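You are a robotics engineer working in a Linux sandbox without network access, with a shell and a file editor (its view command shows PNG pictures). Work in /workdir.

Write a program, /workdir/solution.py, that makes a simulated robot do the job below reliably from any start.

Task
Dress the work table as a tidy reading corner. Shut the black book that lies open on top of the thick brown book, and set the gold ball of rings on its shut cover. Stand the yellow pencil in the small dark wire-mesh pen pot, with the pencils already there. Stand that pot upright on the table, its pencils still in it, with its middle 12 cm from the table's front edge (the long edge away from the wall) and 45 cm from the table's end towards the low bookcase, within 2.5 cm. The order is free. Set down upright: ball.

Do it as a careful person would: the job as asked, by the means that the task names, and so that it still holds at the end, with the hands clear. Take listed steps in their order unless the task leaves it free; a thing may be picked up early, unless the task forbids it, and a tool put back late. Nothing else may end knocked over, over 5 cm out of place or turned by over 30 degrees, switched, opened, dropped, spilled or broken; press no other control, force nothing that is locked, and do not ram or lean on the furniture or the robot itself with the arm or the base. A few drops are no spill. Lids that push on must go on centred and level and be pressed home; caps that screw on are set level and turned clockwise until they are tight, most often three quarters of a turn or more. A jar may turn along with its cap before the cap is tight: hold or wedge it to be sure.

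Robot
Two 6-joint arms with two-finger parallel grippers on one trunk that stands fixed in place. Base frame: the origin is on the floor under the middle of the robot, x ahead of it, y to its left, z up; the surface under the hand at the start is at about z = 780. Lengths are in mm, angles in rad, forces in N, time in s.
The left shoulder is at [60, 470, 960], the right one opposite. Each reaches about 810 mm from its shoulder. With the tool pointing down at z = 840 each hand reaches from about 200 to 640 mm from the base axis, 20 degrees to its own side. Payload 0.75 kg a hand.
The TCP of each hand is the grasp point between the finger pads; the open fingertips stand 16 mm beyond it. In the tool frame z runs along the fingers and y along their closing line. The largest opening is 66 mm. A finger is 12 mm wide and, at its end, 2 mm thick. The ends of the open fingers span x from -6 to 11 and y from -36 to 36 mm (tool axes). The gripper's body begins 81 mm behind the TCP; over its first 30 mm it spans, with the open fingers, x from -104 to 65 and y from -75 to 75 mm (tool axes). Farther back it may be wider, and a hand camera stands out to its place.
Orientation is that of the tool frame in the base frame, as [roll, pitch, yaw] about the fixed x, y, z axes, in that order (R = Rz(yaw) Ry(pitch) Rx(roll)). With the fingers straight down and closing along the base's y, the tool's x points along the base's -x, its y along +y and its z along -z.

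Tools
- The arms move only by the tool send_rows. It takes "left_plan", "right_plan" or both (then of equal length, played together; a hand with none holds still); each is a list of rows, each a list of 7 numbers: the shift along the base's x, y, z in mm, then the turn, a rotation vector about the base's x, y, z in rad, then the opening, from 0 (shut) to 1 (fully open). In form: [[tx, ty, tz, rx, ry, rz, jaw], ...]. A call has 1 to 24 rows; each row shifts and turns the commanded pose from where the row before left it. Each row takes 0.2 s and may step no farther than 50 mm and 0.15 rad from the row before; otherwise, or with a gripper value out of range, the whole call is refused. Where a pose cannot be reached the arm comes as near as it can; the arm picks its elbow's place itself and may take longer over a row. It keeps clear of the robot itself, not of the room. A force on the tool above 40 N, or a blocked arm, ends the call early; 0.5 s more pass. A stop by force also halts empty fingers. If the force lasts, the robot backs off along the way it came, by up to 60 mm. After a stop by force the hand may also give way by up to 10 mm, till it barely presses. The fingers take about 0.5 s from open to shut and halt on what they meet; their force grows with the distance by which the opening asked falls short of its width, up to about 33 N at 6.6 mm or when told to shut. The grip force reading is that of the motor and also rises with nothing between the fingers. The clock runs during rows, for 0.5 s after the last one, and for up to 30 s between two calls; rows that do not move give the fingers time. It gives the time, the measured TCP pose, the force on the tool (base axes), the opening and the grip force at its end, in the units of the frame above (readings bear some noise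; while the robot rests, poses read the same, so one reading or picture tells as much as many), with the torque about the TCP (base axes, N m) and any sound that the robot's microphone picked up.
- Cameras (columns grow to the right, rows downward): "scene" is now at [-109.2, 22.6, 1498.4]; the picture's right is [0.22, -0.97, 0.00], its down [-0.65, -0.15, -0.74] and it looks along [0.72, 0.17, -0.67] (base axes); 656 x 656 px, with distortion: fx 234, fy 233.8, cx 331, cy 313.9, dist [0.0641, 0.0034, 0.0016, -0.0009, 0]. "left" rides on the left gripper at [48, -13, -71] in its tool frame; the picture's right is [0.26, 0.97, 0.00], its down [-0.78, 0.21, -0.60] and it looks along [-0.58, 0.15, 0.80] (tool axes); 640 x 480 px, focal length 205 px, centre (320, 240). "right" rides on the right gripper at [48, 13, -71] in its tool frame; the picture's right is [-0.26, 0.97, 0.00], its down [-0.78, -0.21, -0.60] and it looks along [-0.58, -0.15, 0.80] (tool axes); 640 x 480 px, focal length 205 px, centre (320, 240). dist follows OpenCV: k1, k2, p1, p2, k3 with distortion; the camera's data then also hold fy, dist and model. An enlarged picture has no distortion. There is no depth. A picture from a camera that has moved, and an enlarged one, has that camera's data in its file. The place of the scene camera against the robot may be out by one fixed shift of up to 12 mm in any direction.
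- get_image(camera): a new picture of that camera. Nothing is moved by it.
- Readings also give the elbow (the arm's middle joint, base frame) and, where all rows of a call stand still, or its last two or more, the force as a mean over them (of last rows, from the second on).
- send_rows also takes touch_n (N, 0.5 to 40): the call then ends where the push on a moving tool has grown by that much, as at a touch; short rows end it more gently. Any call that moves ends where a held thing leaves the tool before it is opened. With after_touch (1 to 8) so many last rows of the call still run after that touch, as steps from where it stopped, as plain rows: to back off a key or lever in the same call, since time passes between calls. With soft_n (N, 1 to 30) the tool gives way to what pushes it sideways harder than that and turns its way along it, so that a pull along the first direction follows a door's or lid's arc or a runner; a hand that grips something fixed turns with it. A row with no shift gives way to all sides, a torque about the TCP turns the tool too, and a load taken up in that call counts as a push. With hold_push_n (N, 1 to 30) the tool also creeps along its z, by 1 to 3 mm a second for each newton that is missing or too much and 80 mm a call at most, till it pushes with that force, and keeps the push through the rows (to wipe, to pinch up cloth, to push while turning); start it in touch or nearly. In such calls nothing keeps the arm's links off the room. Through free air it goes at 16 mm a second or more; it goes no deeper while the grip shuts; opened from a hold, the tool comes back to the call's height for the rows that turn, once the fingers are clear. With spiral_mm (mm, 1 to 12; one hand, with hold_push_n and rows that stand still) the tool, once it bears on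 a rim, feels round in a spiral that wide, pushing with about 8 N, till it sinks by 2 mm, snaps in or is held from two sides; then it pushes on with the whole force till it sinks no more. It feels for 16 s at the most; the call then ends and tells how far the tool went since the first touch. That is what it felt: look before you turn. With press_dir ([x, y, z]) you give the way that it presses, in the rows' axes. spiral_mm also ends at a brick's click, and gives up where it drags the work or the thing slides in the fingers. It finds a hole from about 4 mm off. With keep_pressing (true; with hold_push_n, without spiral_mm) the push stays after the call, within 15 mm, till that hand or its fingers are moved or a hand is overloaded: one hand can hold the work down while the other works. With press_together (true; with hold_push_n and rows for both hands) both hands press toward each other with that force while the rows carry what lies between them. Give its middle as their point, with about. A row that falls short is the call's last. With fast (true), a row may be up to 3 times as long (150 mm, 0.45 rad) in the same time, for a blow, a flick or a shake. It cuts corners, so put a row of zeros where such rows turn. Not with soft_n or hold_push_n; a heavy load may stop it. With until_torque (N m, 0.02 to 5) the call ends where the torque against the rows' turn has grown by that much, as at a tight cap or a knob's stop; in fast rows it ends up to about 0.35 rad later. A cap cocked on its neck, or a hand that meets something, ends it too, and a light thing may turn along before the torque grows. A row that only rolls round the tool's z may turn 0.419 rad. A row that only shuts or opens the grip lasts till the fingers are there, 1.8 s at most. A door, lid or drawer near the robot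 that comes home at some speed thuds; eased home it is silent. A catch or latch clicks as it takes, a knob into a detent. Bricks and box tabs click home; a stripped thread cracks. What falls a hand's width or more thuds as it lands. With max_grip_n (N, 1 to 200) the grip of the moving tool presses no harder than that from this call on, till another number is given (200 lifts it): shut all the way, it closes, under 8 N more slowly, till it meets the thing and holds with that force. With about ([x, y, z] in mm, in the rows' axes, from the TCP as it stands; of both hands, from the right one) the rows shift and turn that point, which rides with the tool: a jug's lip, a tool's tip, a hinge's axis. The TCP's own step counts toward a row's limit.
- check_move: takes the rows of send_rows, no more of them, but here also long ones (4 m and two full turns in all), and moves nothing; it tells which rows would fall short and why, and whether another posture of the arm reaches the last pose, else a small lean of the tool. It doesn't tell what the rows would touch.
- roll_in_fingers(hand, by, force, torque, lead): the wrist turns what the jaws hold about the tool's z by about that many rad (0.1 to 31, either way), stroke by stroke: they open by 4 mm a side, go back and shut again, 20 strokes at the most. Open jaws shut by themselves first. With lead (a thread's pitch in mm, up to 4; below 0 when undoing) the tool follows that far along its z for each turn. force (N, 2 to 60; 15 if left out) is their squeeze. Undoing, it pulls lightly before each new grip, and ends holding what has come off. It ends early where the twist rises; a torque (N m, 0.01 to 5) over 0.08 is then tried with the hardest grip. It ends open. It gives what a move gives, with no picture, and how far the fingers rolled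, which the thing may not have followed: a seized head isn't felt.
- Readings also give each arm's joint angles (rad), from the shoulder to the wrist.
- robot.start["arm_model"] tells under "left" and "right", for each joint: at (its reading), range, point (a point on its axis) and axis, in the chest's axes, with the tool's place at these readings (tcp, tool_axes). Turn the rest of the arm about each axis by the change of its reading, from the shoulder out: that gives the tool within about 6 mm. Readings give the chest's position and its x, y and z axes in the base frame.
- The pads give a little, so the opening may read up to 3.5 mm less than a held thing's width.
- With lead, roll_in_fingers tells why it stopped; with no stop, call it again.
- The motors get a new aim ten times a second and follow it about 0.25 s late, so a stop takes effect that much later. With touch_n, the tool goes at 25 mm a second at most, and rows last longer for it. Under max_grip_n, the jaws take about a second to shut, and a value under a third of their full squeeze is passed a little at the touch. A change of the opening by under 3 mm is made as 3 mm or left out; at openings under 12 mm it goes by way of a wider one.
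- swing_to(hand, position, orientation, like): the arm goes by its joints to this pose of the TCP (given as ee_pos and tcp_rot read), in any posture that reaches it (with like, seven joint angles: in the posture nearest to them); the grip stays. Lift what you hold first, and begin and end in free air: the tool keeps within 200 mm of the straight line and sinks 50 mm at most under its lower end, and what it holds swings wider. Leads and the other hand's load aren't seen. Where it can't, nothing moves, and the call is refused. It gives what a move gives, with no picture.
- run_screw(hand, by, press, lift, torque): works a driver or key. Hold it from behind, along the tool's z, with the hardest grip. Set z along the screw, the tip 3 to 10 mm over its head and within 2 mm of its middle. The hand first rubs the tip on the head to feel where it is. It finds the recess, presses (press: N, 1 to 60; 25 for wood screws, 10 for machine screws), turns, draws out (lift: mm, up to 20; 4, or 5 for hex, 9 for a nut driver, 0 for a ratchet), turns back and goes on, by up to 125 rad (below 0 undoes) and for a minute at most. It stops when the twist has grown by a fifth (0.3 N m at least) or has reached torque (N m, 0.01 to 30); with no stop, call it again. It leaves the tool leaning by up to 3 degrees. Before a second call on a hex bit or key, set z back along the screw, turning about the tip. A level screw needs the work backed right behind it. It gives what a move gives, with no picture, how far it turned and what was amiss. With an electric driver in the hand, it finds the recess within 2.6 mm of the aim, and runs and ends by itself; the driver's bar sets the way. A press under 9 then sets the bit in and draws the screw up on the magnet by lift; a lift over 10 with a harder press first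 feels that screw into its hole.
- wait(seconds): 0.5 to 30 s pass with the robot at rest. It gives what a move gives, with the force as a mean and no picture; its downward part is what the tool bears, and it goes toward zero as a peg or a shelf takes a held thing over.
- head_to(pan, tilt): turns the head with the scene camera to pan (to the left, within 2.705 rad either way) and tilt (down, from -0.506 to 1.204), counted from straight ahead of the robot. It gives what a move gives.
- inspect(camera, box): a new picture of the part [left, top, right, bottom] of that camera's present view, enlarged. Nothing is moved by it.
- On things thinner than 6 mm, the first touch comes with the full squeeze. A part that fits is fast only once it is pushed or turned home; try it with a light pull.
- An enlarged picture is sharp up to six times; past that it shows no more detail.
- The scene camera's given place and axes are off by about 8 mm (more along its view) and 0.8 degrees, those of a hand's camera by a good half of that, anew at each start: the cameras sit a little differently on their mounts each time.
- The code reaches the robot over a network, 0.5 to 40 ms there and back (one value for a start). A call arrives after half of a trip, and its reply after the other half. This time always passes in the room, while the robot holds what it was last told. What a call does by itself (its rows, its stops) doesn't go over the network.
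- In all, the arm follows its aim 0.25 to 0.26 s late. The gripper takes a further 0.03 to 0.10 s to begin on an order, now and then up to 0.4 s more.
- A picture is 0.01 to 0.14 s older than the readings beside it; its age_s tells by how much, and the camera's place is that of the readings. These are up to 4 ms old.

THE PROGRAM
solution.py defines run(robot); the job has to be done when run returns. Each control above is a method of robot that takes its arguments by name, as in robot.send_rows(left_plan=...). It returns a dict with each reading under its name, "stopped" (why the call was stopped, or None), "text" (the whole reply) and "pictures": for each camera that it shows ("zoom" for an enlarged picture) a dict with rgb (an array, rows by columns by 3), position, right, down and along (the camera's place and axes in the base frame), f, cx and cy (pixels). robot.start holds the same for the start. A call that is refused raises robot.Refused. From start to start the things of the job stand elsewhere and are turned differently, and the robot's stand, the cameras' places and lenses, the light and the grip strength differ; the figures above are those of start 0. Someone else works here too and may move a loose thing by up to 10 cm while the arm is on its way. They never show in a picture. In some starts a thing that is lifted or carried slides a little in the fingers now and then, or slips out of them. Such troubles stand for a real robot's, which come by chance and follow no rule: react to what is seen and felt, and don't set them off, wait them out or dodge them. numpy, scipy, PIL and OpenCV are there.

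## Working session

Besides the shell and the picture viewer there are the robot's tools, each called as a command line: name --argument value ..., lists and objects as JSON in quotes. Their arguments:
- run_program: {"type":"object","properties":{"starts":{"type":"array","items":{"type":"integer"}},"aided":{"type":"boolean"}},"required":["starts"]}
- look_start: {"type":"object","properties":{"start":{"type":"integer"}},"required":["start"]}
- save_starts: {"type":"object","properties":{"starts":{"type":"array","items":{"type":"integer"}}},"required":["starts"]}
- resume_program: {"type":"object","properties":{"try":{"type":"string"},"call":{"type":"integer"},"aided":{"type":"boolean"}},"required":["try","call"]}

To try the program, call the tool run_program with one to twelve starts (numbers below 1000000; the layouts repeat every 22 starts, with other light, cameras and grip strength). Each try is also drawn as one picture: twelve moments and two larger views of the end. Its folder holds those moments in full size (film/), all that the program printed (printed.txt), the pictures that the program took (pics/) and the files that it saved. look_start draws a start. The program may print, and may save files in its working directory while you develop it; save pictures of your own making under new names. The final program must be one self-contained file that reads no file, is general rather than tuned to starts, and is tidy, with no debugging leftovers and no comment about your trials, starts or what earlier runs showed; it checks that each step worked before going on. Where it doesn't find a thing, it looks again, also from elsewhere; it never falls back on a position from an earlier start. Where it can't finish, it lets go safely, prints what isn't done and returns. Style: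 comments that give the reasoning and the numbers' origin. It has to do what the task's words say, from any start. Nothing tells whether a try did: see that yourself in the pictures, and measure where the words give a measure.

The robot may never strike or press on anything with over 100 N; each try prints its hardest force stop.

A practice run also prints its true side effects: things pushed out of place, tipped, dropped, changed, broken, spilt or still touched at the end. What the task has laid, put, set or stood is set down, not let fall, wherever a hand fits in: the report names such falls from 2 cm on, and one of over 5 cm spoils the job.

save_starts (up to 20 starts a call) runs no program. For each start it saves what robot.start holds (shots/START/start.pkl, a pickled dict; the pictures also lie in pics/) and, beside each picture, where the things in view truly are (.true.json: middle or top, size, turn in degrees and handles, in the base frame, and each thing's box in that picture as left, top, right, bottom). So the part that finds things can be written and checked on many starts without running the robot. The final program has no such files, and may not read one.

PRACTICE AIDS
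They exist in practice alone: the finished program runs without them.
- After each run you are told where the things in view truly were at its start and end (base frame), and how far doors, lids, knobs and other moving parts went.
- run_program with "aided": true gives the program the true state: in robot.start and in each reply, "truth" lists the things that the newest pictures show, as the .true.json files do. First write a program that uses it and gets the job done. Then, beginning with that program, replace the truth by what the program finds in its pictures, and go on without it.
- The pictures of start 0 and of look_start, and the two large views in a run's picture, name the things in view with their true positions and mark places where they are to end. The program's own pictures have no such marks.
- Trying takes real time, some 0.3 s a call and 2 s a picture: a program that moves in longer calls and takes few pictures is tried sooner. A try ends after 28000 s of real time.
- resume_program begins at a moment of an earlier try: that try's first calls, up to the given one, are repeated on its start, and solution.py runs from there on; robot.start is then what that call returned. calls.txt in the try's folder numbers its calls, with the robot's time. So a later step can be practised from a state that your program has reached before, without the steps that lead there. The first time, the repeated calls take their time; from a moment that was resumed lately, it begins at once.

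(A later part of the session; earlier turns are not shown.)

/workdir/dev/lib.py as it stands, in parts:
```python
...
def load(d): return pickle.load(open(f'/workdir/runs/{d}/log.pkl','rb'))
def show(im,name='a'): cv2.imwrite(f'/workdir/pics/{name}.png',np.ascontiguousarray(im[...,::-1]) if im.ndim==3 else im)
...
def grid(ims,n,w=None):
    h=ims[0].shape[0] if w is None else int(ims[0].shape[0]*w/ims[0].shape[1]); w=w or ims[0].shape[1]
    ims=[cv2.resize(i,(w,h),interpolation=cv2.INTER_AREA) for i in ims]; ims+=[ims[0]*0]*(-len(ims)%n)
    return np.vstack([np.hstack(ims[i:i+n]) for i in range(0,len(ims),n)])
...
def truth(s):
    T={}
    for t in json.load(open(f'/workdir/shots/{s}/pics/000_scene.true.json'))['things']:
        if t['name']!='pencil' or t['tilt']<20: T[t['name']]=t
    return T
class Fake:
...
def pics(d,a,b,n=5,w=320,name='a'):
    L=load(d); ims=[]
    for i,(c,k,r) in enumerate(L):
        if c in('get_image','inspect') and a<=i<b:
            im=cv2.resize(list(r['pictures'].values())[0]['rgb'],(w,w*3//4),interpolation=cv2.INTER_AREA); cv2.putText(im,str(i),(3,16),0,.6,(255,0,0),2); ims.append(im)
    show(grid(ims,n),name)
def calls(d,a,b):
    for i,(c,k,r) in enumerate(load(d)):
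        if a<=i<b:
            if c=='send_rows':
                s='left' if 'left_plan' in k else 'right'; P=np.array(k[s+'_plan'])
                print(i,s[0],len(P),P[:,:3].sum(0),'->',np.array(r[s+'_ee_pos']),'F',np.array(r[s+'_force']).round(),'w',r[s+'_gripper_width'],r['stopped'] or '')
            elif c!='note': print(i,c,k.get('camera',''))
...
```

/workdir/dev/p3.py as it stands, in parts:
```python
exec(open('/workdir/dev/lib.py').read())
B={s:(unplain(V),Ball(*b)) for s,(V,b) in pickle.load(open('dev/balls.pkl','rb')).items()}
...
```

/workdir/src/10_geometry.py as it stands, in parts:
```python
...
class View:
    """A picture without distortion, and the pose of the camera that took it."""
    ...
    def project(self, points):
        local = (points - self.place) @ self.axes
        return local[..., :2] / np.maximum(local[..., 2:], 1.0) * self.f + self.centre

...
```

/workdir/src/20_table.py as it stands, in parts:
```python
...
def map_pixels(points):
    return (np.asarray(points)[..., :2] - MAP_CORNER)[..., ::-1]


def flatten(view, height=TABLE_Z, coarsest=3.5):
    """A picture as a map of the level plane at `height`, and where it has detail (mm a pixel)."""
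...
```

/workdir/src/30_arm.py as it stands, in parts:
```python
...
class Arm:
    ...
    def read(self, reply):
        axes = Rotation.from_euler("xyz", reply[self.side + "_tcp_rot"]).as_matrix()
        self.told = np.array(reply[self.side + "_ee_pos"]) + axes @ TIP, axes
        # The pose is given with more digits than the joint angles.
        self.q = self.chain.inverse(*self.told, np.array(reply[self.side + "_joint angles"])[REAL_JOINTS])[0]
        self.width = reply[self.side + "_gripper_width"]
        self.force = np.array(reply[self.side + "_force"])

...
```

View /workdir/pics/a.png

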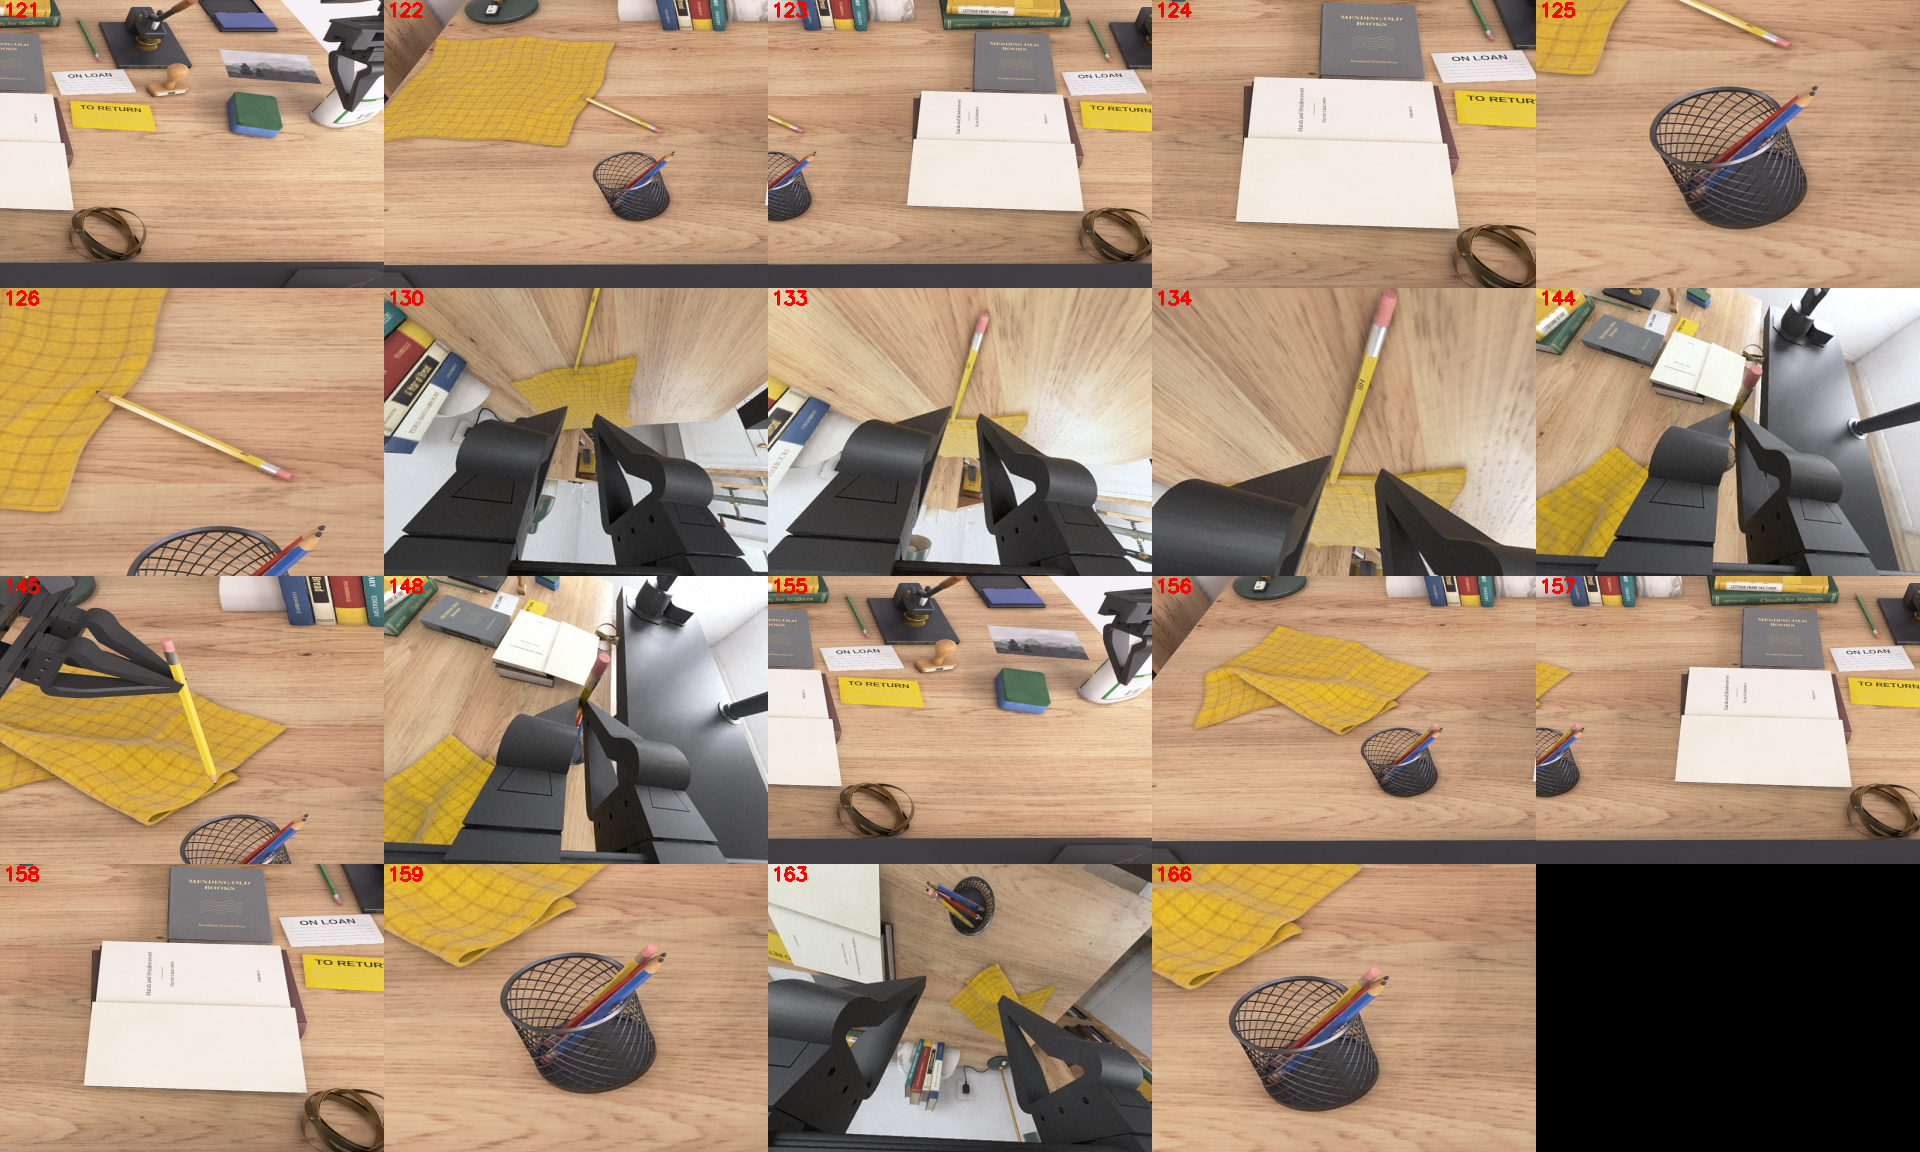

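```bash
cd /workdir && cat > dev/q.py <<'E'
exec(open('/workdir/dev/lib.py').read())
L=load('014_start5')
a=L[126][2]['pictures']['zoom']['rgb']; b=L[134][2]['pictures']['zoom']['rgb']; c=L[159][2]['pictures']['zoom']['rgb']
print(a.shape,b.shape)
h=a.shape[0]
ims=[a[int(h*.26):int(h*.48),int(h*.15):int(h*.37)], b[int(.55*b.shape[0]):int(.8*b.shape[0]),int(.38*b.shape[1]):int(.38*b.shape[1])+int(.25*b.shape[0])], c[int(h*.2):int(h*.85),int(h*.22):int(h*.87)]]
show(np.hstack([cv2.resize(i,(600,600),interpolation=cv2.INTER_CUBIC) for i in ims]))
ims=[]
for s in range(22):
    st=Fake(s).start; p=st['pictures']['left']; T=truth(s); pe=T['pencil']
    v=View(p); u=v.project(np.array(pe['centre']))
    f,seen=flatten(v,784,9); m=map_pixels(np.array(pe['centre'])).astype(int)
    im=f[m[1]-140:m[1]+140,m[0]-140:m[0]+140][::-1,::-1].copy(); cv2.putText(im,str(s),(3,20),0,.7,(255,0,0),2); ims.append(im)
    print(s,pe['centre'],pe['yaw'],pe['tilt'],T['pen pot']['centre'][:2])
show(grid(ims,6),'b')
E
python dev/q.py
```

```text
(656, 656, 3) (480, 640, 3)
0 [575.0, 253.0, 784.0] -160.0 0 [580.0, 100.0]
1 [548.0, 180.0, 784.0] -90.0 0 [530.0, 50.0]
2 [538.0, 144.0, 784.0] -43.0 0 [530.0, 0.0]
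3 [565.0, 171.0, 784.0] 30.0 0 [530.0, 50.0]
4 [531.0, 127.0, 784.0] -146.0 0 [530.0, 0.0]
5 [537.0, 259.0, 786.0] 55.0 7 [530.0, 100.0]
6 [539.0, 226.0, 784.0] -49.0 0 [530.0, 100.0]
7 [529.0, 148.0, 784.0] 177.0 0 [530.0, 0.0]
8 [604.0, 176.0, 784.0] -3.0 0 [580.0, 50.0]
9 [587.0, 212.0, 784.0] -36.0 0 [580.0, 100.0]
10 [528.0, 190.0, 784.0] -160.0 0 [530.0, 50.0]
11 [548.0, 130.0, 784.0] -90.0 0 [530.0, 0.0]
12 [548.0, 130.0, 784.0] -90.0 0 [530.0, 0.0]
13 [553.0, 169.0, 784.0] -33.0 0 [530.0, 50.0]
14 [546.0, 173.0, 784.0] -39.0 0 [530.0, 50.0]
15 [540.0, 188.0, 784.0] 180.0 0 [530.0, 50.0]
16 [597.0, 190.0, 785.0] 71.0 1 [580.0, 50.0]
17 [541.0, 243.0, 784.0] -68.0 0 [530.0, 100.0]
18 [539.0, 138.0, 784.0] -173.0 0 [530.0, 0.0]
19 [605.0, 223.0, 784.0] 22.0 0 [580.0, 100.0]
20 [548.0, 180.0, 784.0] -90.0 0 [530.0, 50.0]
21 [548.0, 180.0, 784.0] -90.0 0 [530.0, 50.0]
```

View /workdir/pics/a.png

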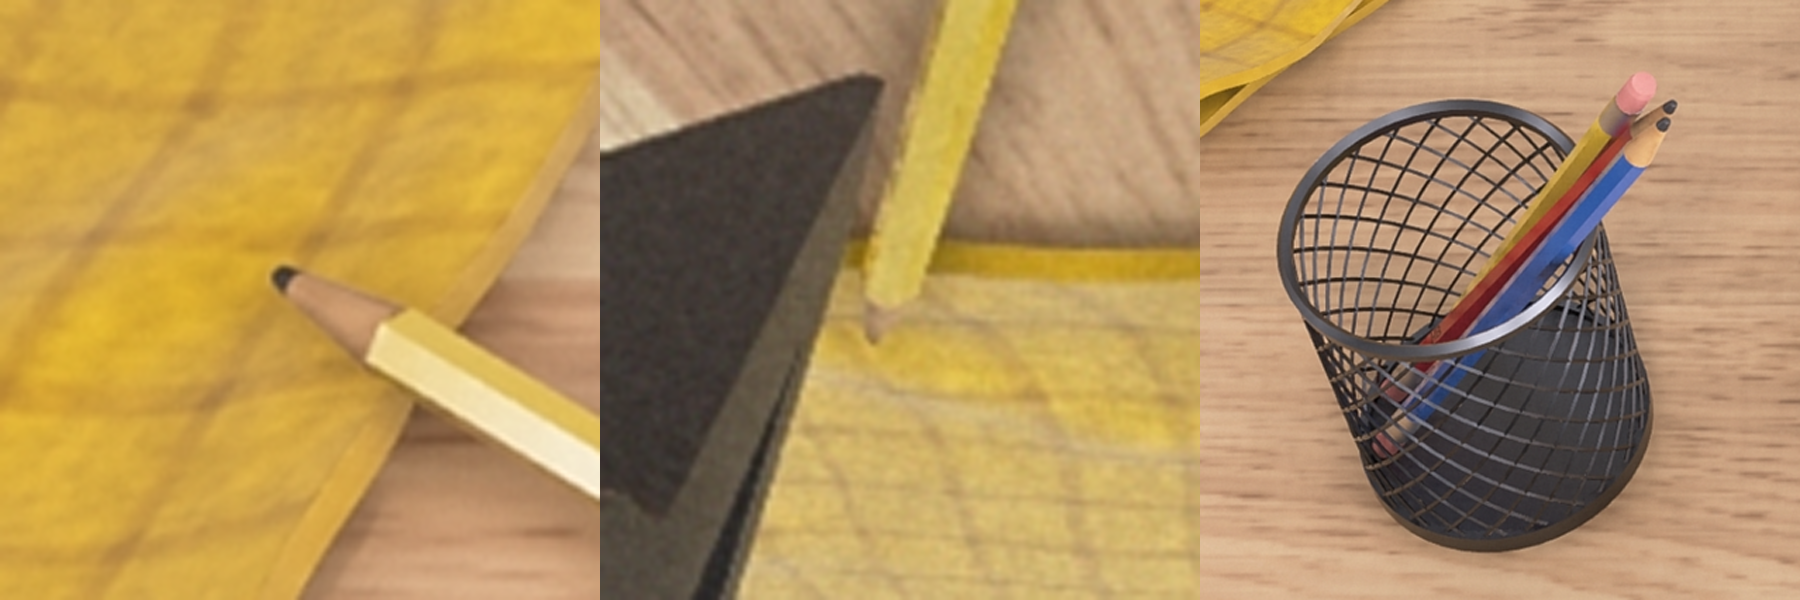

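View /workdir/pics/b.png

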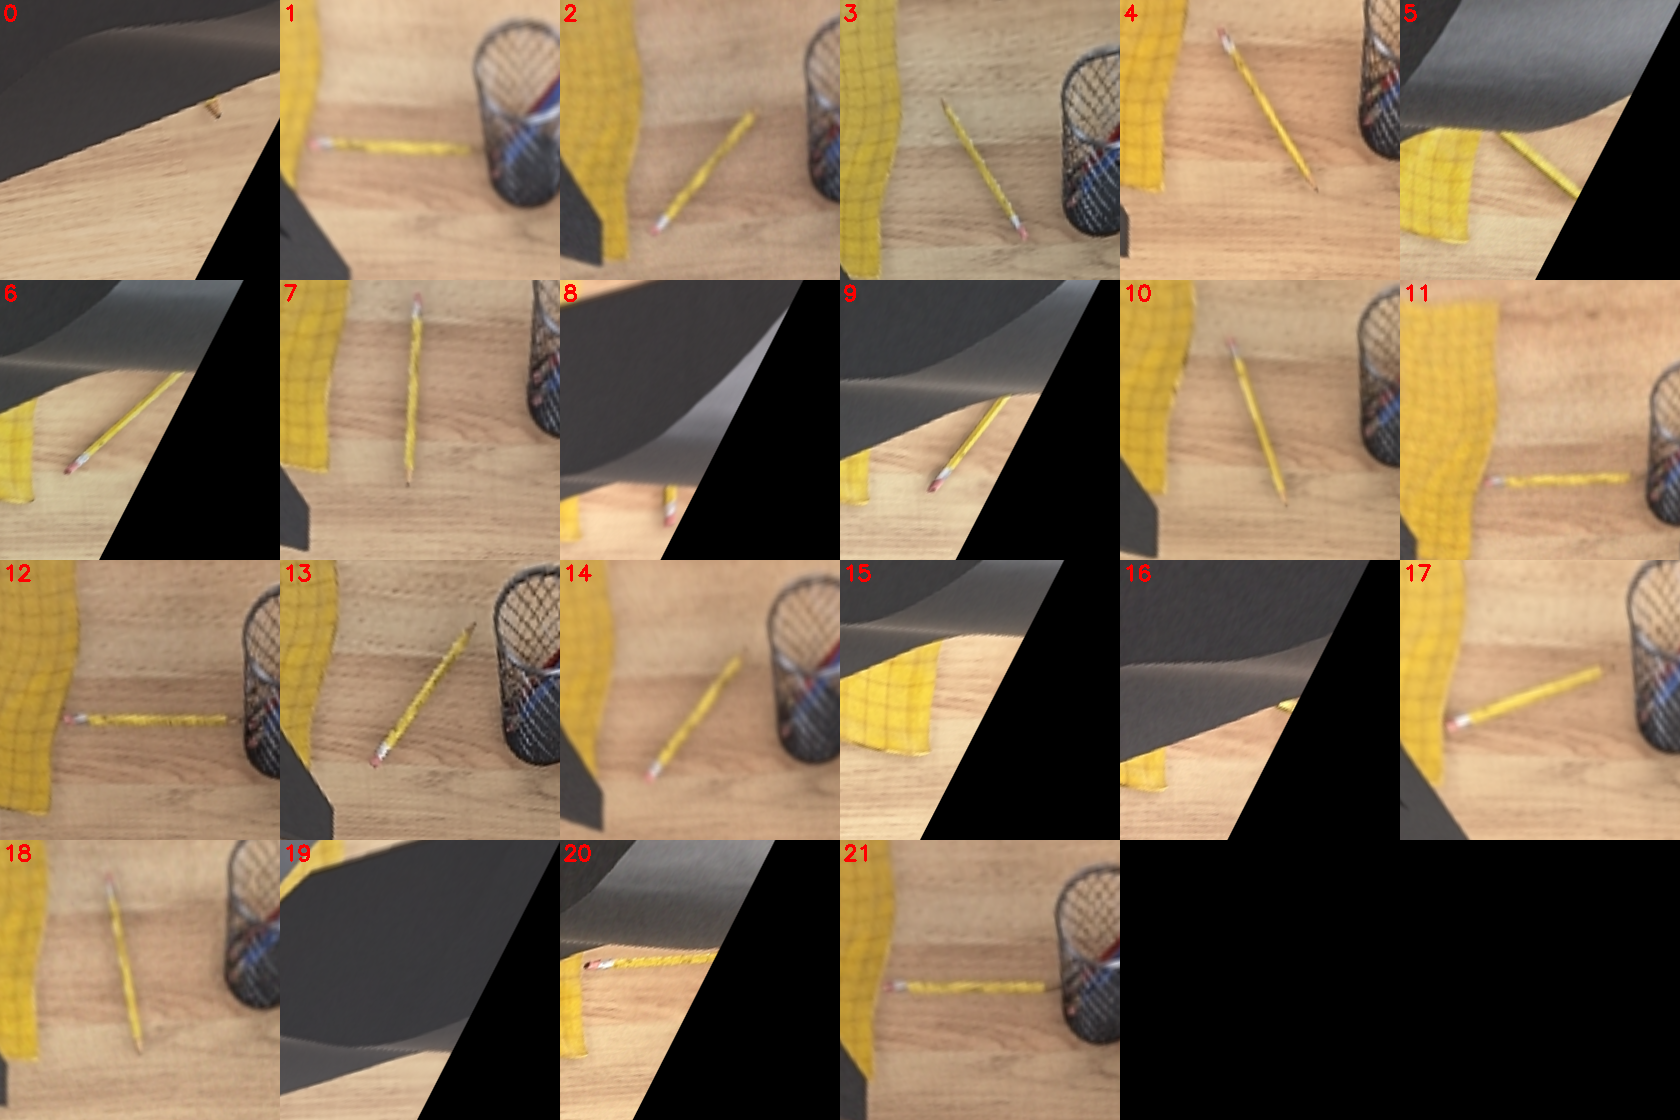

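```bash
cd /workdir && cat runs/014_start19/dev.txt | head -70; cat runs/014_start19/printed.txt; grep -n "no longer" -B8 -A8 runs/014_start14/dev.txt | head -5; cat runs/014_start14/dev.txt | sed -n 10,30p
```

```text
40 sight FAILED the left hand can't find itself over the table
50 find_pot [592.2 102.2]
51 find_pencil [614.7 223.7 784. ] stand 0.17 lie 0.68
51 survey goal [386.7 203.4] book [477.4 -94.9] [359.2 185.1] ball [ 353.  -275.   828.5]
51 plan_pot left [1.31, -0.4, -1.0, 0.0] 0.7
61 find_pot [594.5 103.4]
67 grip 4.4
76 touch_down [ 0.5  0.3 -0.9] 0.3
87 find_pot [384.8 206.9]
88 find_pencil [622.2 226.9 784. ] stand 0.17 lie 0.72
88 survey goal [386.7 203.4] book [477.3 -94.9] [359.2 185.1] ball [ 353.  -275.   828.5]
88 plan_cover left [1.0, -1.0, 65.0, 0.65, -0.6, 0.0] 2.8
119 find_pot [384.8 206.9]
120 find_pencil [621.8 226.8 784. ] stand 0.17 lie 0.73
120 survey goal [386.7 203.4] book [ 485.3 -110.9] [361.3   0. ] ball [ 354.  -276.   828.5]
120 plan_pencil left [1.0, 128.0, 0.55, 0.0] 0.5
129 refit_pencil [0.8 0.7 0. ] 0.67
133 touch_down [ 2.3 -0.9  0.7] 0.8
134 grip FAILED the fingers shut on nothing
144 find_pot [384.8 206.9]
145 find_pencil [560.8 156.2 784. ] stand 0.24 lie 0.71
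145 survey goal [386.7 203.4] book [ 485.3 -110.9] [361.3   0. ] ball [ 354.  -276.   828.5]
145 plan_pencil left [1.0, 128.0, 0.45, 0.3] 2.9
153 refit_pencil [ 0.1 -3.6  0. ] 0.42
161 touch_down [ 1.3 -0.9  3.1] 0.2
162 send FAILED the left arm was stopped: stopped in row 3 (left hand): the held thing left the tool; the commanded pose is now the measured one
162 grip FAILED the left arm was stopped: stopped in row 3 (left hand): the held thing left the tool; the commanded pose is now the measured one
172 find_pot [384.8 206.9]
173 find_pencil [560.4 161.2 784. ] stand 0.24 lie 0.72
173 survey goal [386.7 203.4] book [ 485.3 -110.9] [361.3   0. ] ball [ 354.  -276.   828.5]
179 find_ball 2 [ 365.3 -283.1  816.2] tilt 77.7 share 0.74
179 plan_ball right [1.0, 4.71, -0.2, 1.0, -1.6] 3.8
188 fit_ball [ 0.2 -0.3 -2.8] [-0.1 -0.1 -0.1] 0.73
195 grip 8.8
206 fit_ball [ 0.7  0.9 -2.8] [-1.3 -0.2 -0.1] 0.72
213 fit_ball [-0.2  0.2  0.7] [-0.  -0.1 -0.1] 0.75
221 touch_down [ 1.3 -0.7 -0. ] 0.5
232 find_pot [384.8 206.9]
233 find_pencil [561.5 161.5 784. ] stand 0.23 lie 0.72
233 survey goal [386.7 203.4] book [ 485.3 -111.9] [362.   0.] ball [ 551.  -111.   887.5]
239 find_ball 2 [ 566.  -114.8  873.7] tilt 86.6 share 0.27
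243 find_ball 3 [ 551.8 -109.   888. ] tilt 0.4 share 0.75
243 plan_pencil left [1.0, 108.0, 0.35, 0.0] 2.9
251 refit_pencil [ 0.1 -0.3  0. ] 0.55
255 touch_down [ 0.2 -0.5  0.1] 0.3
256 grip 6.1
256 plan_standing left [1.05, 4.0] 1.5
262 refit_pencil [-0.4 -2.3  0.4] 0.63
262 plan_standing left [0.0, 4.0] 1.1
278 find_pot [384.6 206.9]
279 find_pencil [ 219.1 -152.3  784. ] stand 0.00 lie 0.39
279 survey goal [386.7 203.4] book [ 485.3 -111.9] [362.   0.] ball [ 551.  -111.   887.5]
285 find_ball 2 [ 561.6 -109.5  876.7] tilt 42.7 share 0.36
289 find_ball 3 [ 551.  -108.4  887. ] tilt 0.4 share 0.76
289 plan_pencil left [-1.0, 128.0, 0.55, 0.0] 3.4
298 refit_pencil [-3.3 -0.6  0. ] 0.06
311 find_pot [384.6 206.9]
312 find_pencil [ 219.2 -140.5  784. ] stand 0.00 lie 0.39
312 survey goal [386.7 203.4] book [ 485.3 -111.9] [362.   0.] ball [ 551.  -111.   887.5]
318 find_ball 2 [ 551.  -110.   886.4] tilt 0.5 share 0.71
318 plan_pencil left [1.0, 128.0, 0.45, 0.0] 3.8
327 refit_pencil [8.6 0.7 0. ] 0.06
340 find_pot [384.6 206.9]
341 find_pencil [ 219.2 -140.4  784. ] stand 0.00 lie 0.39
341 survey goal [386.7 203.4] book [ 485.3 -111.9] [362.   0.] ball [ 551.  -111.   887.5]
347 find_ball 2 [ 551.  -109.5  886.4] tilt 0.5 share 0.73
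347 plan_pencil left [1.0, 128.0, 0.45, 0.0] 3.8
356 refit_pencil [ 8.4 -0.3  0. ] 0.06
369 find_pot [384.6 206.9]
370 find_pencil [ 219.2 -140.4  784. ] stand 0.00 lie 0.39
Trying to stand the yellow pencil in the pot: the fingers shut on nothing.
Trying to stand the yellow pencil in the pot: the left arm was stopped: stopped in row 3 (left hand): the held thing left the tool; the commanded pose is now the measured one.
Trying to stand the yellow pencil in the pot: the pencil is no longer where it was.
Trying to stand the yellow pencil in the pot: the pencil is no longer where it was.
Trying to stand the yellow pencil in the pot: the pencil is no longer where it was.
Not done: stand the yellow pencil in the pot.
87 find_pencil [543.6 150.5 784. ] stand 0.17 lie 0.74
87 survey goal [317.5 127.1] book [ 412.1 -169.8] [360.4 184.8] ball [ 324.  -333.   828.5]
87 plan_cover left [1.0, -1.0, 65.0, 0.65, -0.6, 0.0] 2.5
115 find_pot [317.8 128.2]
116 find_pencil [542.1 151.8 784. ] stand 0.17 lie 0.74
116 survey goal [317.5 127.1] book [ 418.1 -184.8] [361.8   0. ] ball [ 325.  -334.   828.5]
116 plan_pencil left [1.0, 128.0, 0.35, 0.0] 2.5
124 refit_pencil [-0.3 -0.4  0. ] 0.01
133 find_pot [316.3 128.8]
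134 find_pencil [465.4 106.7 784. ] stand 0.29 lie 0.72
134 survey goal [317.5 127.1] book [ 418.1 -184.8] [361.8   0. ] ball [ 325.  -334.   828.5]
134 plan_pencil left [1.0, 108.0, 0.35, -0.3] 5.6
142 refit_pencil [1.8 2.2 0. ] 0.73
149 touch_down [ 2.7 -1.1  3.1] 0.8
150 grip 5.3
150 plan_standing left [1.83, 4.0] 2.1
156 refit_pencil [-0.2 -1.  -0.5] 0.89
156 plan_standing left [0.0, 4.0] 1.5
169 find_pot [318.  128.4]
170 find_pencil [312.7 100.9 863.8] stand 0.50 lie 0.00
170 survey goal [317.5 127.1] book [ 418.1 -184.8] [361.8   0. ] ball [ 324.  -334.   828.5]
```

```bash
cd /workdir && cat > dev/q.py <<'E'
exec(open('/workdir/dev/lib.py').read())
calls('014_start19',120,164)
L=load('014_start19')
ims=[]
for i,(c,k,r) in enumerate(L):
    if c in('get_image','inspect') and (i in(119,143,144,172,277,278) or 121<i<130 or 146<i<154 or 273<i<276):
        im=cv2.resize(list(r['pictures'].values())[0]['rgb'],(480,400),interpolation=cv2.INTER_AREA); cv2.putText(im,str(i),(3,16),0,.6,(255,0,0),2); ims.append(im)
show(grid(ims,4))
E
python dev/q.py
```

```text
120 l 3 [0. 0. 0.] -> [ 270.1  489.4 1139.4] F [9. 0. 3.] w 24.1 
121 l 24 [ 286.8 -246.5 -139.2] -> [549.5 245.1 996.3] F [-17.  11.  -4.] w 24.1 
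122 l 2 [  7.8 -37.3 -14. ] -> [556.7 208.8 981.4] F [-16.  13.  -3.] w 24.1 
123 l 2 [0. 0. 0.] -> [557.1 208.4 981.3] F [-15.  11.  -2.] w 24.1 
124 get_image left
125 l 8 [   0.7    3.6 -128.2] -> [558.  208.  859.3] F [ 2. -3.  6.] w 24.1 
126 l 2 [0. 0. 0.] -> [557.8 208.2 858.3] F [ 1. -3.  6.] w 24.1 
127 get_image left
128 inspect left
129 l 6 [  7.9  -3.5 -45.1] -> [562.4 207.2 809.5] F [-14.   9.   5.] w 24.1 
130 l 5 [  0.2  -0.4 -13.4] -> [563.5 206.8 797.6] F [-11.   7.   7.] w 24.1 
131 l 3 [-4.3  2.  -6.2] -> [564.9 206.1 797.6] F [ 4. -5.  8.] w 24.1 
132 l 1 [ 5.9 -3.1 13.4] -> [564.9 206.1 797.8] F [-9.  8.  2.] w 24.5 
133 l 3 [0. 0. 0.] -> [565.1 206.1 797.9] F [-2.  1.  1.] w 0.0 
134 l 3 [0. 0. 0.] -> [565.1 205.6 798.2] F [-8.  6.  0.] w 20.1 
135 l 7 [-20.5  -8.3  39.5] -> [546.7 199.1 823.7] F [ 15. -10.  -8.] w 20.1 
136 l 11 [  2.2  -1.7 173. ] -> [553.3 194.3 991.9] F [ 2.  1. -8.] w 20.1 
137 l 24 [-251.6  291.8  108.3] -> [ 306.6  486.2 1125.2] F [13. -0.  7.] w 20.1 
138 l 1 [-28.4   4.5   5.6] -> [ 278.2  490.7 1131.9] F [12.  2.  6.] w 20.1 
139 inspect scene
140 inspect scene
141 inspect scene
142 inspect scene
143 inspect scene
144 inspect scene
145 l 3 [0. 0. 0.] -> [ 276.7  491.  1132.1] F [-1. -1. -1.] w 24.1 
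146 l 22 [ 227.8 -353.  -138.7] -> [498.8 138.9 989.8] F [ 2. -2.  4.] w 24.1 
147 l 2 [0. 0. 0.] -> [498.8 138.8 989.7] F [-6.  6.  1.] w 24.1 
148 get_image left
149 l 9 [   1.4   -0.8 -136.3] -> [499.2 135.5 858.5] F [ 2. -4.  6.] w 24.1 
150 l 2 [0. 0. 0.] -> [499.6 135.9 857.9] F [ 2. -4.  6.] w 24.1 
151 get_image left
152 inspect left
153 l 6 [  4.5  -1.2 -47.4] -> [501.9 135.6 808.5] F [ 2. -4.  4.] w 24.1 
154 l 1 [ 3.  -3.3  3.8] -> [503.5 134.2 809.3] F [-15.  17.   3.] w 24.1 
155 l 5 [  0.7  -0.4 -12.7] -> [504.8 133.4 800.5] F [-12.  10.   6.] w 23.8 
156 l 3 [-2.6  1.5 -5.3] -> [504.9 133.1 800.4] F [-2.  0.  9.] w 23.5 
157 l 3 [-3.1  2.5 -6.1] -> [504.8 133.1 800.3] F [-11.  11.  12.] w 23.5 
158 l 2 [-1.4  1.2 -4. ] -> [504.9 133.  800.1] F [ 12. -16.  15.] w 23.5 
159 l 2 [-0.3  0.1 -1.4] -> [504.9 133.1 800.3] F [-12.  13.  14.] w 23.5 
160 l 1 [ 8.4 -7.1 26.3] -> [504.9 133.2 800.6] F [-15.  14.   1.] w 23.8 
161 l 3 [0. 0. 0.] -> [505.9 132.7 803.5] F [-5.  5. -0.] w 0.0 stopped in row 3 (left hand): the held thing left the tool; the commanded pose is now the measured one
162 l 3 [0. 0. 0.] -> [505.8 132.6 803.5] F [-4.  6. -1.] w 20.1 
163 l 8 [-11.7 -18.9  43.9] -> [492.7 117.7 828.3] F [-0.  2. -7.] w 20.1 
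```

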